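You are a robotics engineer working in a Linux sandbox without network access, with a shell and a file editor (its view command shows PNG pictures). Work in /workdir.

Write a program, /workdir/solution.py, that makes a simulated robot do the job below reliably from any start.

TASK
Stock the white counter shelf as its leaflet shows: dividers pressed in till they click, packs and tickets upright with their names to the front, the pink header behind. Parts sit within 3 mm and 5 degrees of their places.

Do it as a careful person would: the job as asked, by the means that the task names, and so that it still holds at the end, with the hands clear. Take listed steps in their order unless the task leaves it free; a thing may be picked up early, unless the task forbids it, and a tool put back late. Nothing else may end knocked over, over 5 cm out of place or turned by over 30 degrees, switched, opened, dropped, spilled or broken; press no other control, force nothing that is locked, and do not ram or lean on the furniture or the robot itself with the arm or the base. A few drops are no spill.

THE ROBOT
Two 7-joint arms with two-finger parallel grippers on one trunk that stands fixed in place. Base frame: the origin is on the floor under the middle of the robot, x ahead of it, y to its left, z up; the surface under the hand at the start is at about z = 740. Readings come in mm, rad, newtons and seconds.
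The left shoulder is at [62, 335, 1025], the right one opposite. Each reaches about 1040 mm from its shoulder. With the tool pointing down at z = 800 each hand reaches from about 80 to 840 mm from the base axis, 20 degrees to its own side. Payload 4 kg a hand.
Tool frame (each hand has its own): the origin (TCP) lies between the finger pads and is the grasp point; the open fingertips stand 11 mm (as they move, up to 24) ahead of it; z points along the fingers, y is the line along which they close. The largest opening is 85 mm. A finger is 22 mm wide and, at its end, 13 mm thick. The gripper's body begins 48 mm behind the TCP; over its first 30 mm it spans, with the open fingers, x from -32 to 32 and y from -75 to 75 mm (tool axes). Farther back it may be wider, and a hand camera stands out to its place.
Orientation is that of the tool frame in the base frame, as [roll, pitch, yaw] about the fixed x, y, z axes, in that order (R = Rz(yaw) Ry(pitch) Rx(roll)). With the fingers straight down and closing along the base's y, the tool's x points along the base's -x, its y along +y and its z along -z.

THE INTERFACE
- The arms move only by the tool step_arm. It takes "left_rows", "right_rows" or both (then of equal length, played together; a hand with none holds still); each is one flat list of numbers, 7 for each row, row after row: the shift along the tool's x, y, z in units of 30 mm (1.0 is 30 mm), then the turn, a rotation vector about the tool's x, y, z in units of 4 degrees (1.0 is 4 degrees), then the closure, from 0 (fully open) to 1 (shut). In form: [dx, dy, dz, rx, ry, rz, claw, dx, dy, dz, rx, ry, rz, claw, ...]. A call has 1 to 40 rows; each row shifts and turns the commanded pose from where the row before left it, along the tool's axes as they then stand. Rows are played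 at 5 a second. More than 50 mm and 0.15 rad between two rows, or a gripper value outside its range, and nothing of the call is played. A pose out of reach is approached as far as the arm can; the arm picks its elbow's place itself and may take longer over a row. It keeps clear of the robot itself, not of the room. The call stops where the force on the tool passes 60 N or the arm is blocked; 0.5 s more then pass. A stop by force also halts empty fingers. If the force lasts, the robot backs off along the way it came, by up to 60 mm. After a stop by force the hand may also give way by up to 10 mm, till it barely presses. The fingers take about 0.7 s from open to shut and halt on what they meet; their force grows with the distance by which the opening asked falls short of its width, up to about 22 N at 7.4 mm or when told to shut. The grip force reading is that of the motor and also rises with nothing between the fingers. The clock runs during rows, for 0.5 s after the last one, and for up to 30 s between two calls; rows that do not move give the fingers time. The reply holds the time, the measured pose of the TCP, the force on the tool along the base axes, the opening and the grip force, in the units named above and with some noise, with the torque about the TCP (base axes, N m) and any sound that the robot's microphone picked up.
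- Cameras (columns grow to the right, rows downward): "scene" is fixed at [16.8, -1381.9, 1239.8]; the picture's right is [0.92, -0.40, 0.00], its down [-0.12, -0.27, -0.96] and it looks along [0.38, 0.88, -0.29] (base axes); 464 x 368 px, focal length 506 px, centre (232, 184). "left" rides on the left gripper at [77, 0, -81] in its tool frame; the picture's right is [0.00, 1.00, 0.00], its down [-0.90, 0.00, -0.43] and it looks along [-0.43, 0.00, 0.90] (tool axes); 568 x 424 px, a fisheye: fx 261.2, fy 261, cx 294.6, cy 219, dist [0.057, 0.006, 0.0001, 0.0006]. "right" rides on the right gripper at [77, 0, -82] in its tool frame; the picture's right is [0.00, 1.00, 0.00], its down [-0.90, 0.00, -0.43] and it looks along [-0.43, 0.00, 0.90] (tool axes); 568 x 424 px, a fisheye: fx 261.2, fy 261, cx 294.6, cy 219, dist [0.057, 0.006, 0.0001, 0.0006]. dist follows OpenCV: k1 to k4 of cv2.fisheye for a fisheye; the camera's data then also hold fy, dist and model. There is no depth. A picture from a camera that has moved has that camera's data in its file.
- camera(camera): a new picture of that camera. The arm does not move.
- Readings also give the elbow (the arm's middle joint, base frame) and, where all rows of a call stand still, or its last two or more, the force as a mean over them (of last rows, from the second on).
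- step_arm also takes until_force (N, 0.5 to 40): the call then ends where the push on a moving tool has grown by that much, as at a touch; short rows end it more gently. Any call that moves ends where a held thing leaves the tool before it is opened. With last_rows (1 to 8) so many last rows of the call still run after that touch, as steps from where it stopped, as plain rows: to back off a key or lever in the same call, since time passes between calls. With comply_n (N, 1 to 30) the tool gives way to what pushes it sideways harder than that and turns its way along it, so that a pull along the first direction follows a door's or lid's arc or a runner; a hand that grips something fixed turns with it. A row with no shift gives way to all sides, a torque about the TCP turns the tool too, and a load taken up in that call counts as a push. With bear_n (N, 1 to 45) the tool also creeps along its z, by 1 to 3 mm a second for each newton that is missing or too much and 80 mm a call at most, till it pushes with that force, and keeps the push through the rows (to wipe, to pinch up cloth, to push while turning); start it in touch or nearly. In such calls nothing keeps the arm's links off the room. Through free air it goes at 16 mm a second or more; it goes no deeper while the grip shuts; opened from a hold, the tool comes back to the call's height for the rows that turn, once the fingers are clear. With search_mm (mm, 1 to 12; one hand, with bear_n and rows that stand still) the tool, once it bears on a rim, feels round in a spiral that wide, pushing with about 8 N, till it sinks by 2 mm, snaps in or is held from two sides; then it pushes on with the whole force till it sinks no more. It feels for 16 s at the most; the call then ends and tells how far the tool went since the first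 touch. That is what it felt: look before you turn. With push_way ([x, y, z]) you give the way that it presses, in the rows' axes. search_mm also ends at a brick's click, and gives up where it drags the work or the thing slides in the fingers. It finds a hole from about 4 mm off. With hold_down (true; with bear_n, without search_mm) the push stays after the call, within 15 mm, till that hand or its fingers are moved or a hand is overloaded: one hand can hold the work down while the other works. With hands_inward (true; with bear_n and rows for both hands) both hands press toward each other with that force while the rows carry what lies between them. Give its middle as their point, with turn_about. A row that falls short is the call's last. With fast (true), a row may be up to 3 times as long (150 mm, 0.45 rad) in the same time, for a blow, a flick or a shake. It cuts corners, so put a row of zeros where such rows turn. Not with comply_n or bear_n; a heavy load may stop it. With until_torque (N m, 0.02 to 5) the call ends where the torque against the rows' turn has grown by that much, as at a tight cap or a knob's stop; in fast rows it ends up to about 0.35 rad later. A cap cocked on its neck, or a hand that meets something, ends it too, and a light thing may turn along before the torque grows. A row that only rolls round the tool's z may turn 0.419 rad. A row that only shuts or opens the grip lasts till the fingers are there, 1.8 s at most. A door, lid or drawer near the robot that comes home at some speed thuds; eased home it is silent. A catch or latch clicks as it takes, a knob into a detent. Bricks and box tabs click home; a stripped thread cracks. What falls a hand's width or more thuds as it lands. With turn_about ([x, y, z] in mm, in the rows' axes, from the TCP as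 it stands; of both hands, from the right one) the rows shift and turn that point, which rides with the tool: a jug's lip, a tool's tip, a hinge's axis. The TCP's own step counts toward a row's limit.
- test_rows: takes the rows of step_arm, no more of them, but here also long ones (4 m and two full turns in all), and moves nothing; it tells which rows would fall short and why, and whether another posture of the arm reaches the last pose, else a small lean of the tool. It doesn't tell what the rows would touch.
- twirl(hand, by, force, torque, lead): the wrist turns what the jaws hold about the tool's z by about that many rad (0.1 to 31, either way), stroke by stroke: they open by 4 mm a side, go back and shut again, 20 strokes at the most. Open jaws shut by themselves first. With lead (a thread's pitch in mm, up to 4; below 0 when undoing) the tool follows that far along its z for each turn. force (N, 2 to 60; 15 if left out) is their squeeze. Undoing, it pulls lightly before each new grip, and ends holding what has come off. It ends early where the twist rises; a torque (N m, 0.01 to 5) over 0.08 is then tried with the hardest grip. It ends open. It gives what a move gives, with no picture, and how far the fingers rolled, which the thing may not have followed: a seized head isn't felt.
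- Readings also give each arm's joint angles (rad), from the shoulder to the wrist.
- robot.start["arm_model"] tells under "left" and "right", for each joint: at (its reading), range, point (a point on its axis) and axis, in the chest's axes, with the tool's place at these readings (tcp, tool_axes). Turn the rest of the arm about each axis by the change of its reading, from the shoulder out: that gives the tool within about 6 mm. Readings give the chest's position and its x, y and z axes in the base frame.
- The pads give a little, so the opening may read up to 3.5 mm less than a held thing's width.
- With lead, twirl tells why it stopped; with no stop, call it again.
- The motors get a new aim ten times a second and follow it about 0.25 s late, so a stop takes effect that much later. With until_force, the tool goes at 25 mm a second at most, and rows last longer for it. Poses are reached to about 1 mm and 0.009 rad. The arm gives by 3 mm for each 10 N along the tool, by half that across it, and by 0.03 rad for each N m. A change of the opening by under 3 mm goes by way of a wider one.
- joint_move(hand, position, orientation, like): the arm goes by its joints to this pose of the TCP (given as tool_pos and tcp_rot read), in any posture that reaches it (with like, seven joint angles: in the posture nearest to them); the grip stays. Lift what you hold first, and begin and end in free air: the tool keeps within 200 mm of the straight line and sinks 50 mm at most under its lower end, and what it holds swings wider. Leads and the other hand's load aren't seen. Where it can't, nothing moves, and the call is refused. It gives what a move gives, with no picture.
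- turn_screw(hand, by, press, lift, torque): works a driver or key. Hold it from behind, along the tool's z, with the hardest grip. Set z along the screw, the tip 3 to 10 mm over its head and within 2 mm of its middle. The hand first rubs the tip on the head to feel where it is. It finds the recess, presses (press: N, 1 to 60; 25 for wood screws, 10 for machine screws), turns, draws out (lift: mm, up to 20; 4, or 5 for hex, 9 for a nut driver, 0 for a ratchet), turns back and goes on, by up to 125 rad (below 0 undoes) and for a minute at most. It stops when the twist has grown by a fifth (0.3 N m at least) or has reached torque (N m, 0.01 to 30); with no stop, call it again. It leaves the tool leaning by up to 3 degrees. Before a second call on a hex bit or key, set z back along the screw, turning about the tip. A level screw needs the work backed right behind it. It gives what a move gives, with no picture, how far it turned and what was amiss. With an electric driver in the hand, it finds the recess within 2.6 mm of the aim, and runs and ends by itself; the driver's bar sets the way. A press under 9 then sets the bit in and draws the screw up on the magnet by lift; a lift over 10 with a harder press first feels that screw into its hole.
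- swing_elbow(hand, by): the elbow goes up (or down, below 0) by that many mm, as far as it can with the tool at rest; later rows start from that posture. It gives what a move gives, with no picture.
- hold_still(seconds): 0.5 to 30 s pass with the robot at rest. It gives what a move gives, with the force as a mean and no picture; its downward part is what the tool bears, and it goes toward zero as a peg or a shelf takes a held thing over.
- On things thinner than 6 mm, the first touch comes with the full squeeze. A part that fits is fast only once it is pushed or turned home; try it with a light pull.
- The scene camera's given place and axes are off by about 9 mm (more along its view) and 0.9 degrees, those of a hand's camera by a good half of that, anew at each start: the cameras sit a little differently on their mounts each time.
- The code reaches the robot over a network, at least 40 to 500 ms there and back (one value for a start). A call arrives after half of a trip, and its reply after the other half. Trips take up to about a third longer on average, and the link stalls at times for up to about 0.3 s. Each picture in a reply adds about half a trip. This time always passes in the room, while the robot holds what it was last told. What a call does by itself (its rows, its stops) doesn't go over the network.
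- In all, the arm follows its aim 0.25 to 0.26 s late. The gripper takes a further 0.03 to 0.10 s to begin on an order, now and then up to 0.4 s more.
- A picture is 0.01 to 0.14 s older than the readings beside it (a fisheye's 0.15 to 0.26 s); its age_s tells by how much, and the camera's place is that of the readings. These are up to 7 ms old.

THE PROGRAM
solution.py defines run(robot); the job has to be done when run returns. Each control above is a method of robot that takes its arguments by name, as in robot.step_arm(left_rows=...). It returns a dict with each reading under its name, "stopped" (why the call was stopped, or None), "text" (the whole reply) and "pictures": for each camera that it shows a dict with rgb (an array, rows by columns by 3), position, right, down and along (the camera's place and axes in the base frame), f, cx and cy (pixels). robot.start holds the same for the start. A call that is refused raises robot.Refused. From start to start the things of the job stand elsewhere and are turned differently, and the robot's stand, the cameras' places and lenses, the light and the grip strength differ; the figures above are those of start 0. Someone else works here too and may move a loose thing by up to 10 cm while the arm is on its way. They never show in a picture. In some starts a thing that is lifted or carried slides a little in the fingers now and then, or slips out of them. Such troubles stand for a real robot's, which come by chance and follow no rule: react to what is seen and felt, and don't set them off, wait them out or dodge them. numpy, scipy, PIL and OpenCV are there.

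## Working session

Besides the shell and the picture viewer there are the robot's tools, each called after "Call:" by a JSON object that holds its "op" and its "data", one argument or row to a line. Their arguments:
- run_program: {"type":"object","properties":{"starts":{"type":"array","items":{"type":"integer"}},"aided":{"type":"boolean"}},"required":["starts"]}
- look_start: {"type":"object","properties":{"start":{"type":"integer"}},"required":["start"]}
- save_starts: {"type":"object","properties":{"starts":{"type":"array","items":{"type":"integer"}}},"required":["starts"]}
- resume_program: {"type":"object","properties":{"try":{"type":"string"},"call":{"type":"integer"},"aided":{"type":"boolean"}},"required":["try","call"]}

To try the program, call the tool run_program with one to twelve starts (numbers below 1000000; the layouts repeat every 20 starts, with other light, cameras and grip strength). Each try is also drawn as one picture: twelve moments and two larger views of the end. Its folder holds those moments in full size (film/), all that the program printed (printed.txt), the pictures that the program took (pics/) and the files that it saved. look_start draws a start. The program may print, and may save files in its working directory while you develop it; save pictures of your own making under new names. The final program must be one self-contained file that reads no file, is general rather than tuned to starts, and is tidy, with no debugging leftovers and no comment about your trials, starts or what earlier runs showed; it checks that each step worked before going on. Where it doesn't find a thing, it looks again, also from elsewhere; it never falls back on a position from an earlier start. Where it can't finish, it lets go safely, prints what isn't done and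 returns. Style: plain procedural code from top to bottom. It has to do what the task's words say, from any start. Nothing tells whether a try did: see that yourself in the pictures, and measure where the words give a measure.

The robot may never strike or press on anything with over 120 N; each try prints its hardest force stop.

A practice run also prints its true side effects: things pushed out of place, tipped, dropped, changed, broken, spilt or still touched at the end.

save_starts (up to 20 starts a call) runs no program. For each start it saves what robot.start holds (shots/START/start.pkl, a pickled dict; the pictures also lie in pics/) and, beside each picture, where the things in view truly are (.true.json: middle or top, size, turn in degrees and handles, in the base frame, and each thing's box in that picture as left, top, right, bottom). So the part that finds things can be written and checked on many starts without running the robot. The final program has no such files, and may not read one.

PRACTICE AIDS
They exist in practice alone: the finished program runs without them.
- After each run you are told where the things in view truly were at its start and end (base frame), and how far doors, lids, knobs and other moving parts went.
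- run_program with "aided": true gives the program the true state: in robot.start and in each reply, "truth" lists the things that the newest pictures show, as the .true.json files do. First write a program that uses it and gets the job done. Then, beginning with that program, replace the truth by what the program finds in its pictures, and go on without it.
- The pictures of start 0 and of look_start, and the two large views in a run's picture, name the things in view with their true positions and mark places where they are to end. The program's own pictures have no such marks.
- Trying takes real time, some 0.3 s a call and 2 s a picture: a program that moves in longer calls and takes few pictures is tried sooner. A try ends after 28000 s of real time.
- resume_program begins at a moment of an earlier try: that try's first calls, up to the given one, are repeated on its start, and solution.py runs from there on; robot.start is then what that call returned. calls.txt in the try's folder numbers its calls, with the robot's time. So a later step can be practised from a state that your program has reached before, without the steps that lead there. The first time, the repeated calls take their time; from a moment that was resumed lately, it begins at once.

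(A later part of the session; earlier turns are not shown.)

```bash
cd /workdir; cat dev/p4_find.py
```

```text
# Finding things.

READY = {'left': pointing_down(450, 250, 1020, 20), 'right': pointing_down(450, -230, 1020, -20)}
ON_THE_LEVEL, ANY_WAY = [10, 10, 0, 0, 0, 0.2], [10, 10, 10, 0.2, 0.2, 0.2]
IN_RACKS, RACK_FLOOR, RACK_PITCH = ('ticket', 'header'), 8.0, 75.0

# Places to look from, as x and y from the shelf, height above the table and heading.
SHELF_VIEWS = {'left': [(0, 130, 150, 10), (0, 150, 160, 90), (-50, 170, 170, 180)],
               'right': [(0, -110, 150, -20), (0, 90, 150, 0), (-20, 100, 150, -90), (-50, 0, 170, -180), (0, -130, 160, -90)]}
# Parts of the table: the hand that looks, the area from the shelf, what may stand there, and the views.
AREAS = [('left', box(-200, 230, 180, 520, 0, 0), 'pack',
          [(0, 420, 200, 90), (90, 330, 200, 30), (-60, 350, 200, 30), (-40, 250, 200, 270)]),
         ('right', box(-200, 230, -500, -180, 0, 0), 'pack',
          [(-40, -260, 200, -270), (0, -450, 200, -90), (110, -350, 200, -30), (-60, -330, 200, -30)]),
         ('right', box(-290, -100, -460, -200, RACK_FLOOR, RACK_FLOOR), 'header',
          [(-230, -320, 170, -30), (-190, -290, 170, -140), (-190, -340, 170, -180)]),
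         ('right', box(-290, -100, -190, 120, 0, 0), 'divider',
          [(-180, 70, 150, -270), (-180, -150, 150, -90), (-180, -30, 150, -20)]),
         ('right', box(-290, -130, 20, 360, RACK_FLOOR, RACK_FLOOR), 'ticket',
          [(-220, 70, 120, 0), (-220, 170, 120, 0), (-220, 270, 120, 0)])]
STOCK = [('pack', colour) for colour in LANES] * 2 + [('header', 'pink')] + [('ticket', 'mixed')] * 4 + [('divider', 'black')] * 3


def view_from(hand, x, y, height, yaw):
    """A picture from this place, or from as near to it as the arm and the things around allow."""
    T = pointing_down(x, y, TABLE + height, yaw)
    for _ in range(40):
        excess = wrist_turn(hand, T) - np.clip(wrist_turn(hand, T), 4 - WRIST_RANGE, WRIST_RANGE - 4)
        T = T @ turn('z', excess)
        if not reaches(hand, T):
            T = shift(*unit(T[:2, 3] - SHOULDER[hand][:2]) * (12 if extension(hand, T) < 400 else -12)) @ T
        elif room_for(asked_opening[hand], [T], all_but()) < 15:
            T = shift(-8, 0, 12) @ T
        else:
            break
    with suppress(Mishap):
        travel(hand, T)
    return look(hand)


def views_by_shelf(hand, places, offset=(0, 0, 0)):
    make_way_for(hand)
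    x, y = shelf['pose'][:2, 3]
    return [view_from(hand, *np.add((x + dx, y + dy, height), offset), yaw) for dx, dy, height, yaw in places]


def standing(kind, headings=range(0, 180, 12)):
    """Upright poses over the origin."""
    return [turn('z', angle) @ shift(z=SIZE.get(kind, CORE[kind])[2] / 2) for angle in headings]


def lying(kind, leans=(90,)):
    """Poses over the origin in which a part has fallen over by so many degrees."""
    sides = [turn(axis, lean) for axis in {'divider': 'y', 'pack': 'xy'}.get(kind, 'x') for lean in leans]
    return [turn('z', angle) @ shift(z=-bottom(kind, side)) @ side for side in sides for angle in range(0, 180, 12)]


def find_leaflet(views):
    """The leaflet leans back behind the shelf; its lower part shows as grey between wood."""
    spots = lattice(box(85, 175, -200, 200, 0, 0), 5) + shelf['pose'][:3, 3]
    poses = np.array([shift(*spot) for spot in spots]) @ turn('z', -90) @ turn('x', -30)
    maps = colour_maps(GREYS, views, [shelf])
    paper = [box(160, 202, 0, 0, 5, 60), box(0, 200, 0, 0, 3, 15)]
    around = [box(208, 250, 0, 0, 5, 60), box(0, 200, 0, 0, -15, -3)]
    scores = sum(sign * mean_colour(maps, poses, lattice(b, 8) * [side, 1, 1])[0]
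                 for sign, boxes in ((1, paper), (-1, around)) for b in boxes for side in (-1, 1))
    note('leaflet', poses[scores.argmax()][:2, 3] - shelf['pose'][:2, 3], scores.max())
    return {'kind': 'leaflet', 'colour': 'mixed', 'pose': shift(-5) @ poses[scores.argmax()]}


def find_shelf(hand, seen):
    """Measures the shelf's pose, and with it how this hand's camera sits; gives the views that served for it."""
    spots = lattice(box(350, 750, -400, 150, TABLE, TABLE), 12)
    for attempt in range(3):
        guesses = [shelf.get('pose')]
        if attempt or 'pose' not in shelf:
            found = search('shelf', colour_maps(['white'], seen, []), spots, standing('shelf', range(-130, -49, 10)), count=6)
            guesses = [shift(z=TABLE - pose[2, 3]) @ pose for _, pose in found]
            shelf['pose'] = guesses[0]
            fixtures[1:] = shelf, find_leaflet(seen)
        views = views_by_shelf(hand, SHELF_VIEWS[hand], (-15 * attempt, 0, 20 * attempt))
        for pose in guesses:
            for _ in range(2):
                pose, quality = fit_shelf(views, pose, calibrate=True)
            note('shelf', hand, pose[:2, 3], heading(pose), quality, mount[hand][:3, 3], 1000 * rotvec(mount[hand]))
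            if quality > 0.74:
                shelf['pose'] = pose
                fixtures[1:] = shelf, find_leaflet(seen + views)
                return views
            mount[hand] = np.eye(4)
        seen = seen + [view_from(hand, 430, y, 300, heading(READY[hand])) for y in (-200, 0)]
    raise Mishap('the shelf was not found')


def rack_for(part, pose):
    in_rack = part['kind'] in IN_RACKS and tilt(pose) < 10 and abs(bottom(part['kind'], pose) - TABLE - RACK_FLOOR) < 1.5
    return [{'kind': part['kind'] + ' rack', 'colour': 'wood', 'pose': pose}] * int(in_rack)


def likely_side(part, views, pose):
    """Tells a part's sides apart by its print, by a pack's stripe, and by the way it stood and would topple."""
    last = part.get('pose', shelf['pose'])
    toppled = unit((pose - last)[:3, 3] * [1, 1, 0]) + [0, 0, 1]
    score = 0.1 * pose[:3, 0] @ last[:3, 0] + 0.03 * pose[:3, 2] @ toppled
    if 'face' in part:
        score += print_match(part, pose, views, unseen=0.5 if part['kind'] == 'ticket' else 0.35)
    if part['kind'] == 'pack':
        return score * ('pose' in part) + stripe_scores(part, views, pose[None])[0]
    return 3 * score * (part['kind'] in IN_RACKS)


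def overlap(part, pose):
    """The share of the part that would lie inside other things in this pose; slots and grooves may hold some of it."""
    points = apply(pose, lattice(centred(*CORE[part['kind']]), 8))
    inside = {thing['kind']: False for thing in all_but(part)}
    for thing in all_but(part):
        inside[thing['kind']] |= hidden(points, points + 0.01, thing['pose'], BOXES[thing['kind']], -2)
    return sum(max(0, mask.mean() - 0.4 * (kind in ('shelf', part['kind'] + ' rack'))) for kind, mask in inside.items())


def fit_card(part, views, pose):
    """A standing card's outline and crease are easily taken for each other, so it is fitted from several starts."""
    others = all_but(part) + rack_for(part, pose)
    fits = [fit_part(part, views, pose @ shift(y=dv), [2, 2, 0, 0, 0, 0.03], others, within=2) for dv in (0, 1.5, -1.5, 3, -3)]
    return max(fits, key=lambda fit: fit[1])


def best_match(part, views, spots, rests, loose=False):
    """Searches for a part by its colour and fits its outline; gives how well it matches, and its pose."""
    others, fits = all_but(part), []
    for other in others:
        if other['kind'] in SIZE:
            spots = spots[(norm(spots[:, :2] - other['pose'][:2, 3], axis=1) > 25) | (spots[:, 2] > other['pose'][2, 3] + 20)]
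    found = search(part['kind'], colour_maps(colours_of(part), views, others), spots, rests, loose)
    for score, pose in [(score, pose) for score, pose in found[:2] if score > found[0][0] - 0.15]:
        spun = pose @ twist(np.r_[0, 0, 0, np.pi * upward_axis(pose)])
        for guess in [pose, spun] + [pose @ HALF_TURN, spun @ HALF_TURN] * int(tilt(pose) > 45 and part['kind'] != 'divider'):
            fitted, quality = fit_part(part, views, guess, ANY_WAY if loose else ON_THE_LEVEL, others + rack_for(part, guess))
            if part['kind'] in IN_RACKS and not loose:
                fitted, quality = fit_card(part, views, fitted)
            quality *= max(0, 1 - 2.5 * overlap(part, fitted)) * (clearance(fitted[None, :3, 3], others) > -2)
            fits.append((score + quality + likely_side(part, views, fitted), score, quality, fitted))
    _, score, quality, pose = max(fits, key=lambda fit: fit[0])
    note('match', name(part), loose, pose[:3, 3], heading(pose), tilt(pose), score, quality, np.array([fit[0] for fit in fits]))
    return np.sqrt(max(0, score) * quality), pose


def next_in_rack(part, views):
    """The tickets stand in a row, so each further one is looked for beside those already found."""
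    known = [other['pose'] for other in parts if other['kind'] == 'ticket']
    maps, matches = colour_maps(colours_of(part), views, all_but(part)), [(0, known[0])]
    for guess in [pose @ shift(side * RACK_PITCH) for pose in known for side in (-1, 1)]:
        if min(apart(guess, pose)[0] for pose in known) > RACK_PITCH / 2:
            pose, quality = fit_card(part, views, guess)
            matches.append((0.15 + np.sqrt(max(0, contrast(maps, 'ticket', pose[None])[0]) * quality), pose))
    note('row', np.array([match[0] for match in matches]))
    return max(matches, key=lambda match: match[0])


def find_standing(part, areas, margin):
    """Looks for a part where and how such parts stand at first; gives how well it matches, and its pose."""
    kind = part['kind']
    if kind == 'ticket' and not margin and any(other['kind'] == kind for other in parts):
        return next_in_rack(part, areas[-1])
    spread, step = (12, 6) if kind in IN_RACKS else (48, 12) if kind == 'divider' and not margin else (90, 12)
    rests = standing(kind, range(-90 - spread, -89 + spread, step))
    matches = [best_match(part, views, lattice(grown(area, [margin, margin, 0]) + shelf['pose'][:3, 3], 4 if kind == 'ticket' else 7), rests)
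               for (_, area, there, _), views in zip(AREAS, areas) if there == kind]
    return max(matches, key=lambda match: match[0])


def line_up(tickets):
    """The tickets stand evenly spaced in one rack, so the three that agree best tell where each is, with its slot."""
    tickets.sort(key=lambda ticket: ticket['pose'][1, 3])
    rows = [np.polyfit(kept, [tickets[k]['pose'][:3, 3] for k in kept], 1, full=True) for kept in combinations(range(len(tickets)), 3)]
    step, first = min(rows, key=lambda row: row[1].sum())[0]
    for k, ticket in enumerate(tickets):
        pose = shift(*first + k * step) @ turn('z', np.degrees(np.arctan2(-step[1], -step[0])))
        note('line up', (inv(pose) @ ticket['pose'])[:2, 3], heading(inv(pose) @ ticket['pose']))
        if max(apart(pose, ticket['pose'])) < 5:
            ticket['pose'][:] = pose


def read_prints(areas):
    """Notes what the printed faces look like, and gives the tickets their colours by comparing them."""
    for part in [part for part in parts if part['kind'] != 'divider']:
        views = showing(part, part['pose'], [view for area, views in zip(AREAS, areas) if area[2] == part['kind'] for view in views])
        if not views and part['kind'] in IN_RACKS:
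            views = showing(part, part['pose'], look_around(*part['pose'][:2, 3], 130))
        twins = [other for other in parts if part['kind'] == 'pack' and name(other) == name(part) and 'face' not in other]
        for each in ([part] + twins) * bool(views):
            each['face'] = face_tones(part['kind'], views[0], part['pose'][None])[0]
    if any('face' not in part for part in parts if part['kind'] in IN_RACKS):
        raise Mishap('a card cannot be read')
    tickets = [part for part in parts if part['kind'] == 'ticket']
    for colour, weights in (('yellow', [0, 1, 0]), ('blue', [-1, -1, 0]), ('white', [0, 0, 1]), ('black', [0, 0, -1])):
        tickets.sort(key=lambda ticket: ticket['face'].mean((0, 1)) @ weights)
        tickets.pop()['colour'] = colour


def survey():
    """Finds the shelf, the leaflet and all parts."""
    for hand, T in READY.items():
        asked_opening[hand], mount[hand] = FULL_OPENING, np.eye(4)
        take_posture(hand, T)
    overview = [look(hand) for hand in HANDS]
    from_left = find_shelf('left', overview)
    find_shelf('right', overview + from_left)
    mount['left'] = np.eye(4)
    for _ in range(2):
        fit_shelf(from_left, shelf['pose'], calibrate=True, doubt=0.5)
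    note('left again', mount['left'][:3, 3], 1000 * rotvec(mount['left']))
    areas, missing = [[] for _ in AREAS], list(STOCK)
    for attempt, offset in enumerate([(0, 0, 0), (-40, 50, 40), (40, -50, 20)]):
        for (hand, _, kind, places), views in zip(AREAS, areas):
            if kind in dict(missing):
                views += views_by_shelf(hand, places, offset)
        for kind, colour in list(missing):
            part = {'kind': kind, 'colour': colour, 'place': None, 'hand': None, 'done': False, 'mishaps': 0, 'blocked': []}
            match, part['pose'] = find_standing(part, areas, 40 * attempt)
            if match > 0.52 - 0.04 * attempt:
                missing.remove((kind, colour))
                parts.append(part)
                fixtures.extend(rack_for(part, part['pose']))
    if missing:
        raise Mishap('not found: ' + ', '.join(name({'kind': kind, 'colour': colour}) for kind, colour in missing))
    line_up([part for part in parts if part['kind'] == 'ticket'])
    read_prints(areas)
    middles = np.array([thing['pose'][:3, 3] for thing in parts + [shelf]])
    work_area[:] = box(middles[:, 0].min() + 20, shelf['pose'][0, 3] + 70, middles[:, 1].min(), middles[:, 1].max(), TABLE, TABLE)


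def look_around(x, y, height):
    """Pictures of a spot from four sides."""
    hand = 'right' if y < 0 or extension('right', pointing_down(x, y, TABLE + 140, 0)) < 700 else 'left'
    make_way_for(hand)
    set_opening(hand, FULL_OPENING)
    headings = bearing(hand, shift(x, y)) + np.array([45, 135, 225, 315])
    if wrist_turn(hand, tool(hand)) > 0:
        headings = headings[::-1]
    return [view_from(hand, *apply(shift(x, y) @ turn('z', yaw), [-30, 0, 0])[:2], height, yaw) for yaw in headings]


def by_the_pockets(part, views, middle):
    """Against the stocked shelf a ticket's colour tells little, so there it is looked for by its print."""
    anchor = shelf['pose'] @ shift(apply(inv(shelf['pose']), [*middle, 0])[0], -82, 25)
    maps, matches = colour_maps(colours_of(part), views, all_but(part)), [(0, anchor)]
    heights, foot = TABLE + skyline(all_but(part)), lattice(box(-28, 28, 0, 0, -18, -18), 4)
    for guess in search_print(part, views, anchor):
        shown = showing(part, guess, views)

        def scoring(poses):
            risen = abs(apply_each(poses, foot) - apply(guess, foot))[..., 2].mean(1)
            return print_scores(part, shown, poses) + 0.2 * contrast(maps, 'ticket', poses) - 0.02 * risen

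        if shown:
            _, pose = climb(scoring, guess, True, (3, 3, 2, 2, 1.5, 1, 1, 0.6, 0.4))
            afloat = max(0, (apply(pose, foot)[:, 2] - heights[tuple(map_cells(apply(pose, foot)).T)]).min())
            agreement = print_scores(part, shown, pose[None])[0] * (1 - 2.5 * overlap(part, pose)) - 0.01 * afloat
            matches.append((min(2 * agreement - 0.75, agreement - 0.04), pose))
            note('by print', pose[:3, 3], heading(pose), tilt(pose), len(shown), matches[-1][0])
    return max(matches, key=lambda match: match[0])


def in_the_shelf(part, views):
    """At its place in the shelf a card is best known by its print, and a white pack by its stripe and its edges."""
    guess = shelf['pose'] @ shift(*part['place'])
    if part['kind'] in IN_RACKS:
        return print_match(part, guess, views), guess
    spots = np.array([guess @ shift(*spot) for spot in lattice(box(-9, 9, -70, 10, 0, 0), 2)])
    poses = np.concatenate([spots @ turn('z', angle) for angle in range(-24, 25, 4)])
    pose, quality = fit_part(part, views, poses[stripe_scores(part, views, poses).argmax()], ON_THE_LEVEL, all_but(part), within=4)
    note('white on white', pose[:3, 3], heading(pose), quality)
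    return 0.9 * quality, pose


def find_near(part, views, middle, reach):
    """Looks for a part that may stand, lie or lean, on the table, in the shelf or on top of other things."""
    kind = part['kind']
    spots = lattice(box(-reach, reach, -reach, reach, TABLE, TABLE), 7) + [*middle, 0]
    spots = spots[(spots[:, :2] > work_area[0, :2] - [95, 145]).all(1)]
    spots[:, 2] += np.minimum(skyline([shelf])[tuple(map_cells(spots).T)], 20)
    places = np.array([*apply(shelf['pose'], places_of(part)), *(f['pose'][:3, 3] for f in fixtures if f['kind'] == kind + ' rack')])
    level = best_match(part, views, np.r_[spots, places - standing(kind)[0][:3, 3]], standing(kind))
    if part['place'] and norm(places[0, :2] - middle) < 130 and (kind in IN_RACKS or part['colour'] == 'white'):
        level = max(level, in_the_shelf(part, views), key=lambda match: match[0])
    if kind == 'pack':
        level = max(level, best_match(part, views, spots, lying(kind)), key=lambda match: match[0])
    rise = np.outer(TABLE + skyline(all_but(part))[tuple(map_cells(spots).T)] - spots[:, 2], [0, 0, 1])
    raised = [(spots + fraction * rise)[(25 < rise[:, 2]) & (rise[:, 2] < 100)] for fraction in (0.5, 1)]
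    rests = standing(kind) + lying(kind, (90,) if kind == 'pack' else (-60, -30, 30, 60, 90))
    loose = best_match(part, views, np.concatenate([spots, *raised]), rests, loose=True)
    if kind == 'ticket':
        loose = max(loose, by_the_pockets(part, views, middle), key=lambda match: match[0])
    if level[0] > loose[0] - 0.05:
        return level
    return loose[0], levelled(loose[1]) if tilt(loose[1]) < 3 else loose[1]


def knocked_neighbours(part, views, middle):
    """The loose parts round a spot that are no longer seen where they stood."""
    near = [other for other in parts if other is not part and not other['done'] and norm(other['pose'][:2, 3] - middle) < 125]
    fits = [fit_part(other, views, other['pose'], ON_THE_LEVEL, all_but(other), within=3) for other in near]
    note('neighbours', [(name(o), round(q, 2), np.round(apart(T, o['pose']), 1).tolist()) for o, (T, q) in zip(near, fits)])
    return [other for other, (pose, quality) in zip(near, fits) if quality < 0.5 or max(apart(pose, other['pose'])) > 4]


def find_again(part):
    """Looks for a part that is not where it was, first near there and then farther off; it may have upset others."""
    middle = part['pose'][:2, 3]
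    for height, reach in ((150, 130), (130, 50), (240, 280), (140, 50)):
        views = look_around(*middle, height)
        part['lost'] = True
        upset = knocked_neighbours(part, views, middle) if reach == 130 else []
        for other in upset:
            other['lost'] = True
        match, pose = find_near(part, views, middle, reach)
        note('again', name(part), pose[:3, 3], heading(pose), tilt(pose), match, truth_error(part, pose))
        found = match > (0.6 if reach > 50 else 0.5) and norm(pose[:2, 3] - middle) < 75
        middle = (pose if reach > 50 else part['pose'])[:2, 3]
        part.update(lost=False, pose=pose if found or match > 0.7 else part['pose'])
        for other in upset:
            match, pose = find_near(other, views, other['pose'][:2, 3], 100)
            note('upset', name(other), pose[:3, 3], heading(pose), tilt(pose), match, truth_error(other, pose))
            other.update(lost=False, pose=pose if match > 0.55 else other['pose'])
        if found:
            return
    raise Mishap(f'the {name(part)} was not found')
```

```bash
cd /workdir; cat dev/p0_head.py dev/p1_base.py dev/p3_room.py
```

```text
"""Stocks the counter shelf: dividers, packs, tickets and header, in that order.

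The hand cameras first find the shelf and the parts. The right hand puts each part in by feel, and the
result is checked by click or by picture. The left hand fetches what the right one cannot reach or
take. A part that has been moved or has fallen is looked for and taken anew.

Lengths are in mm; poses are 4 x 4 matrices, in the base frame unless said otherwise.
"""
from contextlib import suppress
from functools import lru_cache, partial
from itertools import combinations, product

import numpy as np
import cv2
from scipy.ndimage import gaussian_filter
from scipy.spatial.transform import Rotation

inv = np.linalg.inv
norm = np.linalg.norm

FULL_OPENING = 85.0
HANDS = ('right', 'left')
SHOULDER = {'right': np.array([62, -335, 1025]), 'left': np.array([62, 335, 1025])}
WRIST_RANGE = 158.0
USUAL_JOINTS = [0.0, 0.3, -0.3, 1.65, 0.1, 1.25, 2.4]

robot = None
reading = {}
asked_opening = {}
mount = {}
wood_tone = {}
heard = []
wound_up = set()


class Mishap(Exception):
    """A step did not work out; the part has to be looked at anew."""


def shift(x=0.0, y=0.0, z=0.0):
    T = np.eye(4)
    T[:3, 3] = x, y, z
    return T


def turn(axis, degrees):
    T = np.eye(4)
    T[:3, :3] = Rotation.from_euler(axis, degrees, degrees=True).as_matrix()
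    return T


def twist(v):
    """The pose given by a shift (mm) and a rotation vector (rad)."""
    T = shift(*v[:3])
    T[:3, :3] = cv2.Rodrigues(np.array(v[3:6], float))[0]
    return T


def rotvec(T):
    return Rotation.from_matrix(T[:3, :3]).as_rotvec()


def apply(T, points):
    return np.asarray(points, float) @ T[:3, :3].T + T[:3, 3]


def apply_each(poses, points):
    return points @ poses[:, :3, :3].transpose(0, 2, 1) + poses[:, None, :3, 3]


def unit(v):
    return v / (norm(v, axis=-1, keepdims=True) + 1e-9)


def heading(T):
    """The turn about the vertical, in degrees, judged by the pose's y axis."""
    return np.degrees(np.arctan2(-T[..., 0, 1], T[..., 1, 1]))


def tilt(T):
    """How far the pose's z axis stands from upright, in degrees."""
    return np.degrees(np.arccos(np.clip(T[2, 2], -1, 1)))


def upward_axis(T):
    """That axis of the pose, or its opposite, which points upward the most, in the pose's own frame."""
    k = abs(T[2, :3]).argmax()
    return np.eye(3)[k] * np.sign(T[2, k])


def levelled(T):
    """The pose turned on the spot till its upward axis is vertical."""
    up = T[:3, :3] @ upward_axis(T)
    tip = twist(np.r_[0, 0, 0, unit(np.cross(up, [0, 0, 1])) * np.arccos(min(up[2], 1))])
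    return shift(*T[:3, 3]) @ tip @ shift(*-T[:3, 3]) @ T


def apart(A, B):
    """Distance (mm) and angle (degrees) between two poses."""
    return norm(A[:3, 3] - B[:3, 3]), np.degrees(norm(rotvec(inv(A) @ B)))


DOWN, HALF_TURN = turn('y', 180), turn('z', 180)


def pointing_down(x, y, z, yaw):
    return shift(x, y, z) @ turn('z', yaw) @ DOWN


def tool(hand):
    T = shift(*reading[hand + '_tool_pos'])
    T[:3, :3] = Rotation.from_euler('xyz', reading[hand + '_tcp_rot']).as_matrix()
    return T


def opening(hand):
    return reading[hand + '_gripper_width']


def bearing(hand, T):
    return np.degrees(np.arctan2(T[..., 1, 3] - SHOULDER[hand][1], T[..., 0, 3] - SHOULDER[hand][0]))


def wrist_turn(hand, T):
    """How far the wrist stands from the middle of its range, where the camera faces away from the shoulder."""
    return (heading(T) - bearing(hand, T)) % 360 - 180


def extension(hand, T):
    return norm(T[..., :3, 3] - 309.5 * T[..., :3, 2] - SHOULDER[hand], axis=-1)


def in_reach(hand, T):
    return (256 < extension(hand, T)) & (extension(hand, T) < 722) & (abs(wrist_turn(hand, T)) < WRIST_RANGE)


def reaches(hand, *poses):
    return in_reach(hand, np.array(poses)).all()


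def stretch(hand, A, B, speed):
    """Poses, one a row, that lead straight from A to B and start and end gently."""
    yaw_a, yaw_b = (bearing(hand, T) + wrist_turn(hand, T) for T in (A, B))
    lean_a, lean_b = turn('z', -yaw_a) @ A, turn('z', -yaw_b) @ B
    lean = rotvec(inv(lean_a) @ lean_b)
    length = max(norm(B[:3, 3] - A[:3, 3]), 320 * (np.radians(abs(yaw_b - yaw_a)) + norm(lean)))
    sizes = np.ones(1)
    while sizes.sum() < length:
        k = np.arange(len(sizes) + 1)
        sizes = np.minimum(speed, np.minimum(6 * 2.0 ** k, 1.5 * 2.0 ** k[::-1]))
    poses = []
    for s in np.cumsum(sizes) / sizes.sum():
        T = turn('z', yaw_a + s * (yaw_b - yaw_a)) @ lean_a @ twist(np.r_[0, 0, 0, s * lean])
        T[:3, 3] = A[:3, 3] + s * (B[:3, 3] - A[:3, 3])
        poses.append(T)
    return poses


def way_through(hand, goals, speed):
    poses = [tool(hand)]
    for goal in goals:
        poses += stretch(hand, poses[-1], goal, speed)
    return poses[1:]


def rows_through(hand, poses):
    """The rows, as one flat list, that take the tool from where it is through these poses."""
    rows = []
    for A, B in zip([tool(hand)] + poses, poses):
        step = inv(A) @ B
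        rows += [*(step[:3, 3] / 30), *(np.degrees(rotvec(step)) / 4), 1 - asked_opening[hand] / FULL_OPENING]
    return [float(value) for value in rows]


def take(reply):
    reading.update(reply)
    heard.append(str(reply.get('heard', '')))
    if 'left the tool' in (reply['stopped'] or ''):
        raise Mishap('the part slipped out of the fingers')
    return not reply['stopped']


def play(hand, poses, **options):
    """Takes the tool through these poses and tells whether nothing stopped it."""
    for i in range(0, len(poses), 39):
        piece = poses[i:i + 39]
        if not take(robot.step_arm(**{hand + '_rows': rows_through(hand, piece + piece[-1:])}, **options)):
            return False
        if np.any(np.greater(apart(tool(hand), piece[-1]), (13, 6))):
            wound_up.add(hand)
            raise Mishap(f'the {hand} hand fell short')
    return True


def move(hand, *goals, speed=42.0):
    if not play(hand, way_through(hand, goals, speed)):
        raise Mishap(f'the {hand} hand was stopped')


def take_posture(hand, T):
    """Takes the empty hand to a pose in free air, with the arm in the posture that its reach is reckoned for."""
    for rise, fraction in product((0, 80), (0, 0.5, 1)):
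        by_way_of = shift(z=rise) @ T @ turn('z', fraction * wrist_turn(hand, T))
        with suppress(robot.Refused):
            take(robot.joint_move(hand=hand, position=by_way_of[:3, 3].tolist(), like=USUAL_JOINTS,
                                  orientation=Rotation.from_matrix(by_way_of[:3, :3]).as_euler('xyz').tolist()))
            break
    move(hand, T)
    wound_up.discard(hand)


def can_move(hand, *goals):
    poses = way_through(hand, goals, 42)
    return 'every row is in reach' in robot.test_rows(**{hand + '_rows': rows_through(hand, poses[::-3][:40][::-1])})['text']


def settle(hand, goal, within=0.8):
    """Takes out what is left of the error after a move, unless something is in the way."""
    for _ in range(4):
        distance, angle = apart(tool(hand), goal)
        resistance = unit((tool(hand) - goal)[:3, 3]) @ reading[hand + '_ft_force']
        if (distance > within or angle > within / 2) and resistance < 2.5:
            move(hand, goal, speed=6)


def feel(hand, goal, force, speed):
    """Goes toward the goal and tells whether the tool met something; a touch counts when it repeats or clicks."""
    for _ in range(8):
        before = tool(hand)
        if play(hand, way_through(hand, [goal], speed), until_force=force):
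            return False
        if apart(before, tool(hand))[0] < 1.2 or 'snap' in heard[-1]:
            break
    return True


def set_opening(hand, width):
    asked_opening[hand] = float(np.clip(width, 0, FULL_OPENING))
    with suppress(Mishap):
        play(hand, [tool(hand)])


# The room as far as it is known. Each thing has a kind, a colour and a pose. A part also gets a place,
# and while it is carried, the hand and its pose in that hand's tool frame.

shelf = {'kind': 'shelf', 'colour': 'white'}
fixtures = [{'kind': 'table', 'colour': 'wood', 'pose': shift(z=TABLE)}]
parts = []
work_area = np.zeros((2, 3))
PARKED = {'right': pointing_down(380, -480, 1020, -60), 'left': pointing_down(330, 430, 1020, 55)}
MAP_ORIGIN, MAP_CELL, MAP_SIZE = np.array([0, -900]), 3.0, (350, 600)
# How high a carried part goes over the table and over other things, and the TCP for the knuckles to clear the packs.
CARRY_HEIGHT, CARRY_GAP, TCP_HEIGHT = 40.0, 18.0, 84.0


def name(part):
    return part['kind'] if part['kind'] == 'divider' else f"{part['colour']} {part['kind']}"


def places_of(part):
    """The places that the leaflet shows for such a part, in the shelf's frame, in the order of filling."""
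    u = LANES.get(part['colour'])
    return {'divider': [(96, 0, 37), (0, 0, 37), (-96, 0, 37)], 'pack': [(u, 29, 55.75), (u, -29, 55.75)],
            'ticket': [(u, -75, 29)], 'header': [(0, 68, 106)]}[part['kind']]


def all_but(part=None):
    return [thing for thing in fixtures + parts if thing is not part and not thing.get('lost')]


def box_corners(kind, pose):
    return apply(pose, np.concatenate([corners(b) for b in BOXES[kind]]))


def bottom(kind, pose):
    return box_corners(kind, pose)[:, 2].min()


@lru_cache
def gripper_points(width):
    camera, wrist = box(38, 100, -28, 28, -125, -68), box(-46, 46, -46, 46, -330, -150)
    return np.concatenate([lattice(b, 6 if b[1, 2] > -50 else 16) for b in gripper_boxes(width) + [camera, wrist]])


def clearance(points, things):
    """How near the points come to any of the things, of which none counts as thinner than 9 mm; below zero inside one."""
    nearest = 60.0
    for thing in things:
        local = apply(inv(thing['pose']), points)
        low, high = local.min(0), local.max(0)
        for b in BOXES[thing['kind']]:
            b = grown(b, (9 - b[1] + b[0]).clip(0) / 2)
            if np.maximum(b[0] - high, low - b[1]).max() < nearest:
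                beyond = np.maximum(b[0] - local, local - b[1])
                nearest = min(nearest, (norm(beyond.clip(0), axis=1) + beyond.max(1).clip(max=0)).min())
    return nearest


def room_for(width, poses, things):
    return min(clearance(apply(T, gripper_points(round(width))), things) for T in poses)


def travel(hand, goal):
    """Takes the empty hand to the goal, above everything and, where the leaflet is in the way, in front of it."""
    if hand in wound_up:
        unwind(hand)
    here, width = tool(hand), asked_opening[hand]
    if max(apart(here, goal)) < 15:
        return move(hand, goal)
    tallest = max([TABLE + 92] + [box_corners(part['kind'], part['pose'])[:, 2].max() for part in parts])
    ends = [shift(z=max(0, tallest + 15 - apply(T, gripper_points(round(width)))[:, 2].min())) @ T for T in (here, goal)]
    for back in (0, 60, 120):
        stops = [ends[0]] + [shift(-back) @ T for T in ends if back] + [ends[1]]
        if room_for(width, way_through(hand, stops, 45)[2::2] + ends, [f for f in fixtures if f['kind'] == 'leaflet']) > 5:
            break
    else:
        stops = ends
    move(hand, *stops, goal)


def unwind(hand):
    """An arm that has fallen short or passed a part over may have turned its wrist or elbow the other way round."""
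    wound_up.remove(hand)
    with suppress(Mishap):
        travel(hand, PARKED[hand])
    take_posture(hand, PARKED[hand])


def make_way_for(hand):
    """Parks the other hand."""
    other = HANDS[1 - HANDS.index(hand)]
    if apart(tool(other), PARKED[other])[0] > 20:
        travel(other, PARKED[other])


def map_cells(points):
    return np.clip(np.round((points[..., :2] - MAP_ORIGIN) / MAP_CELL).astype(np.int32), 0, np.subtract(MAP_SIZE, 1))


def skyline(things):
    """A map of how high the things stand above the table."""
    heights = np.zeros(MAP_SIZE, np.float32)
    blocks = [apply(thing['pose'], corners(b)) for thing in things for b in BOXES[thing['kind']]]
    for block in sorted(blocks, key=lambda block: block[:, 2].max()):
        cv2.fillConvexPoly(heights, cv2.convexHull(map_cells(block)[:, ::-1].copy()), block[:, 2].max() - TABLE)
    return heights


def beneath(heights, footprint, margin):
    """The map of the greatest height under a footprint, for each place of its origin."""
    cells = np.round(footprint[:, 1::-1] / MAP_CELL).astype(np.int32)
    pad = round(margin / MAP_CELL)
    half = abs(cells).max() + pad
    kernel = np.zeros((2 * half + 1,) * 2, np.uint8)
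    cv2.fillConvexPoly(kernel, cv2.convexHull(cells + half), 1)
    return cv2.dilate(heights, cv2.dilate(kernel, cv2.getStructuringElement(cv2.MORPH_ELLIPSE, (2 * pad + 1,) * 2)))


def route(part, goal):
    """Poses of the tool that bring the held part to the goal, round things rather than high over them.

    The way has two straight legs; the part is turned where they meet."""
    kind, hand, held = part['kind'], part['hand'], part['held']
    ends = tool(hand) @ held, goal
    load = np.r_[box_corners(kind, np.eye(4)), apply(inv(held), corners(centred(22, opening(hand) + 26, 0)))]
    heights = skyline(all_but(part))
    bends = np.r_[[T[:3, 3] for T in ends], lattice(work_area, 15)]
    cost, levels = 0, []
    for T in ends:
        line = T[:3, 3] + np.linspace(0, 1, 120)[:, None, None] * (bends - T[:3, 3])
        under = beneath(heights, load @ T[:3, :3].T, 4)[tuple(map_cells(line).T)].max(1)
        levels.append((under + CARRY_GAP).clip(max(CARRY_HEIGHT, TCP_HEIGHT - (T @ inv(held))[2, 3] + bottom(kind, T))))
        there = np.tile(T @ inv(held), (len(bends), 1, 1))
        there[:, :2, 3] += (bends - T[:3, 3])[:, :2]
        cost = cost + (norm((bends - T[:3, 3])[:, :2], axis=1) + 30) * levels[-1] + 1e6 * ~in_reach(hand, there)
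    swept = np.concatenate([apply(turn('z', angle), load @ T[:3, :3].T) for T in ends for angle in range(0, 360, 15)])
    if apart(*ends)[1] > 3:
        levels.append(np.maximum(beneath(heights, swept, 6)[tuple(map_cells(bends).T)] + CARRY_GAP, levels[1]))
    best = (cost + 150 * levels[-1]).argmin()
    first, second, turning = (levels[i][best] for i in (0, 1, -1))
    stops = [(0, ends[0][:3, 3], first), (0, bends[best], first), (0, bends[best], turning), (1, bends[best], turning),
             (1, bends[best], second), (1, goal[:3, 3], second)]
    poses = []
    for end, (x, y, _), level in stops:
        T = ends[end]
        pose = shift(x - T[0, 3], y - T[1, 3], TABLE + level - bottom(kind, T)) @ T @ inv(held)
        if not poses or max(apart(pose, poses[-1])) > 0.5:
            poses.append(pose)
    note('route', name(part), bends[best][:2], first, turning, second)
    return poses + [goal @ inv(held)]
```

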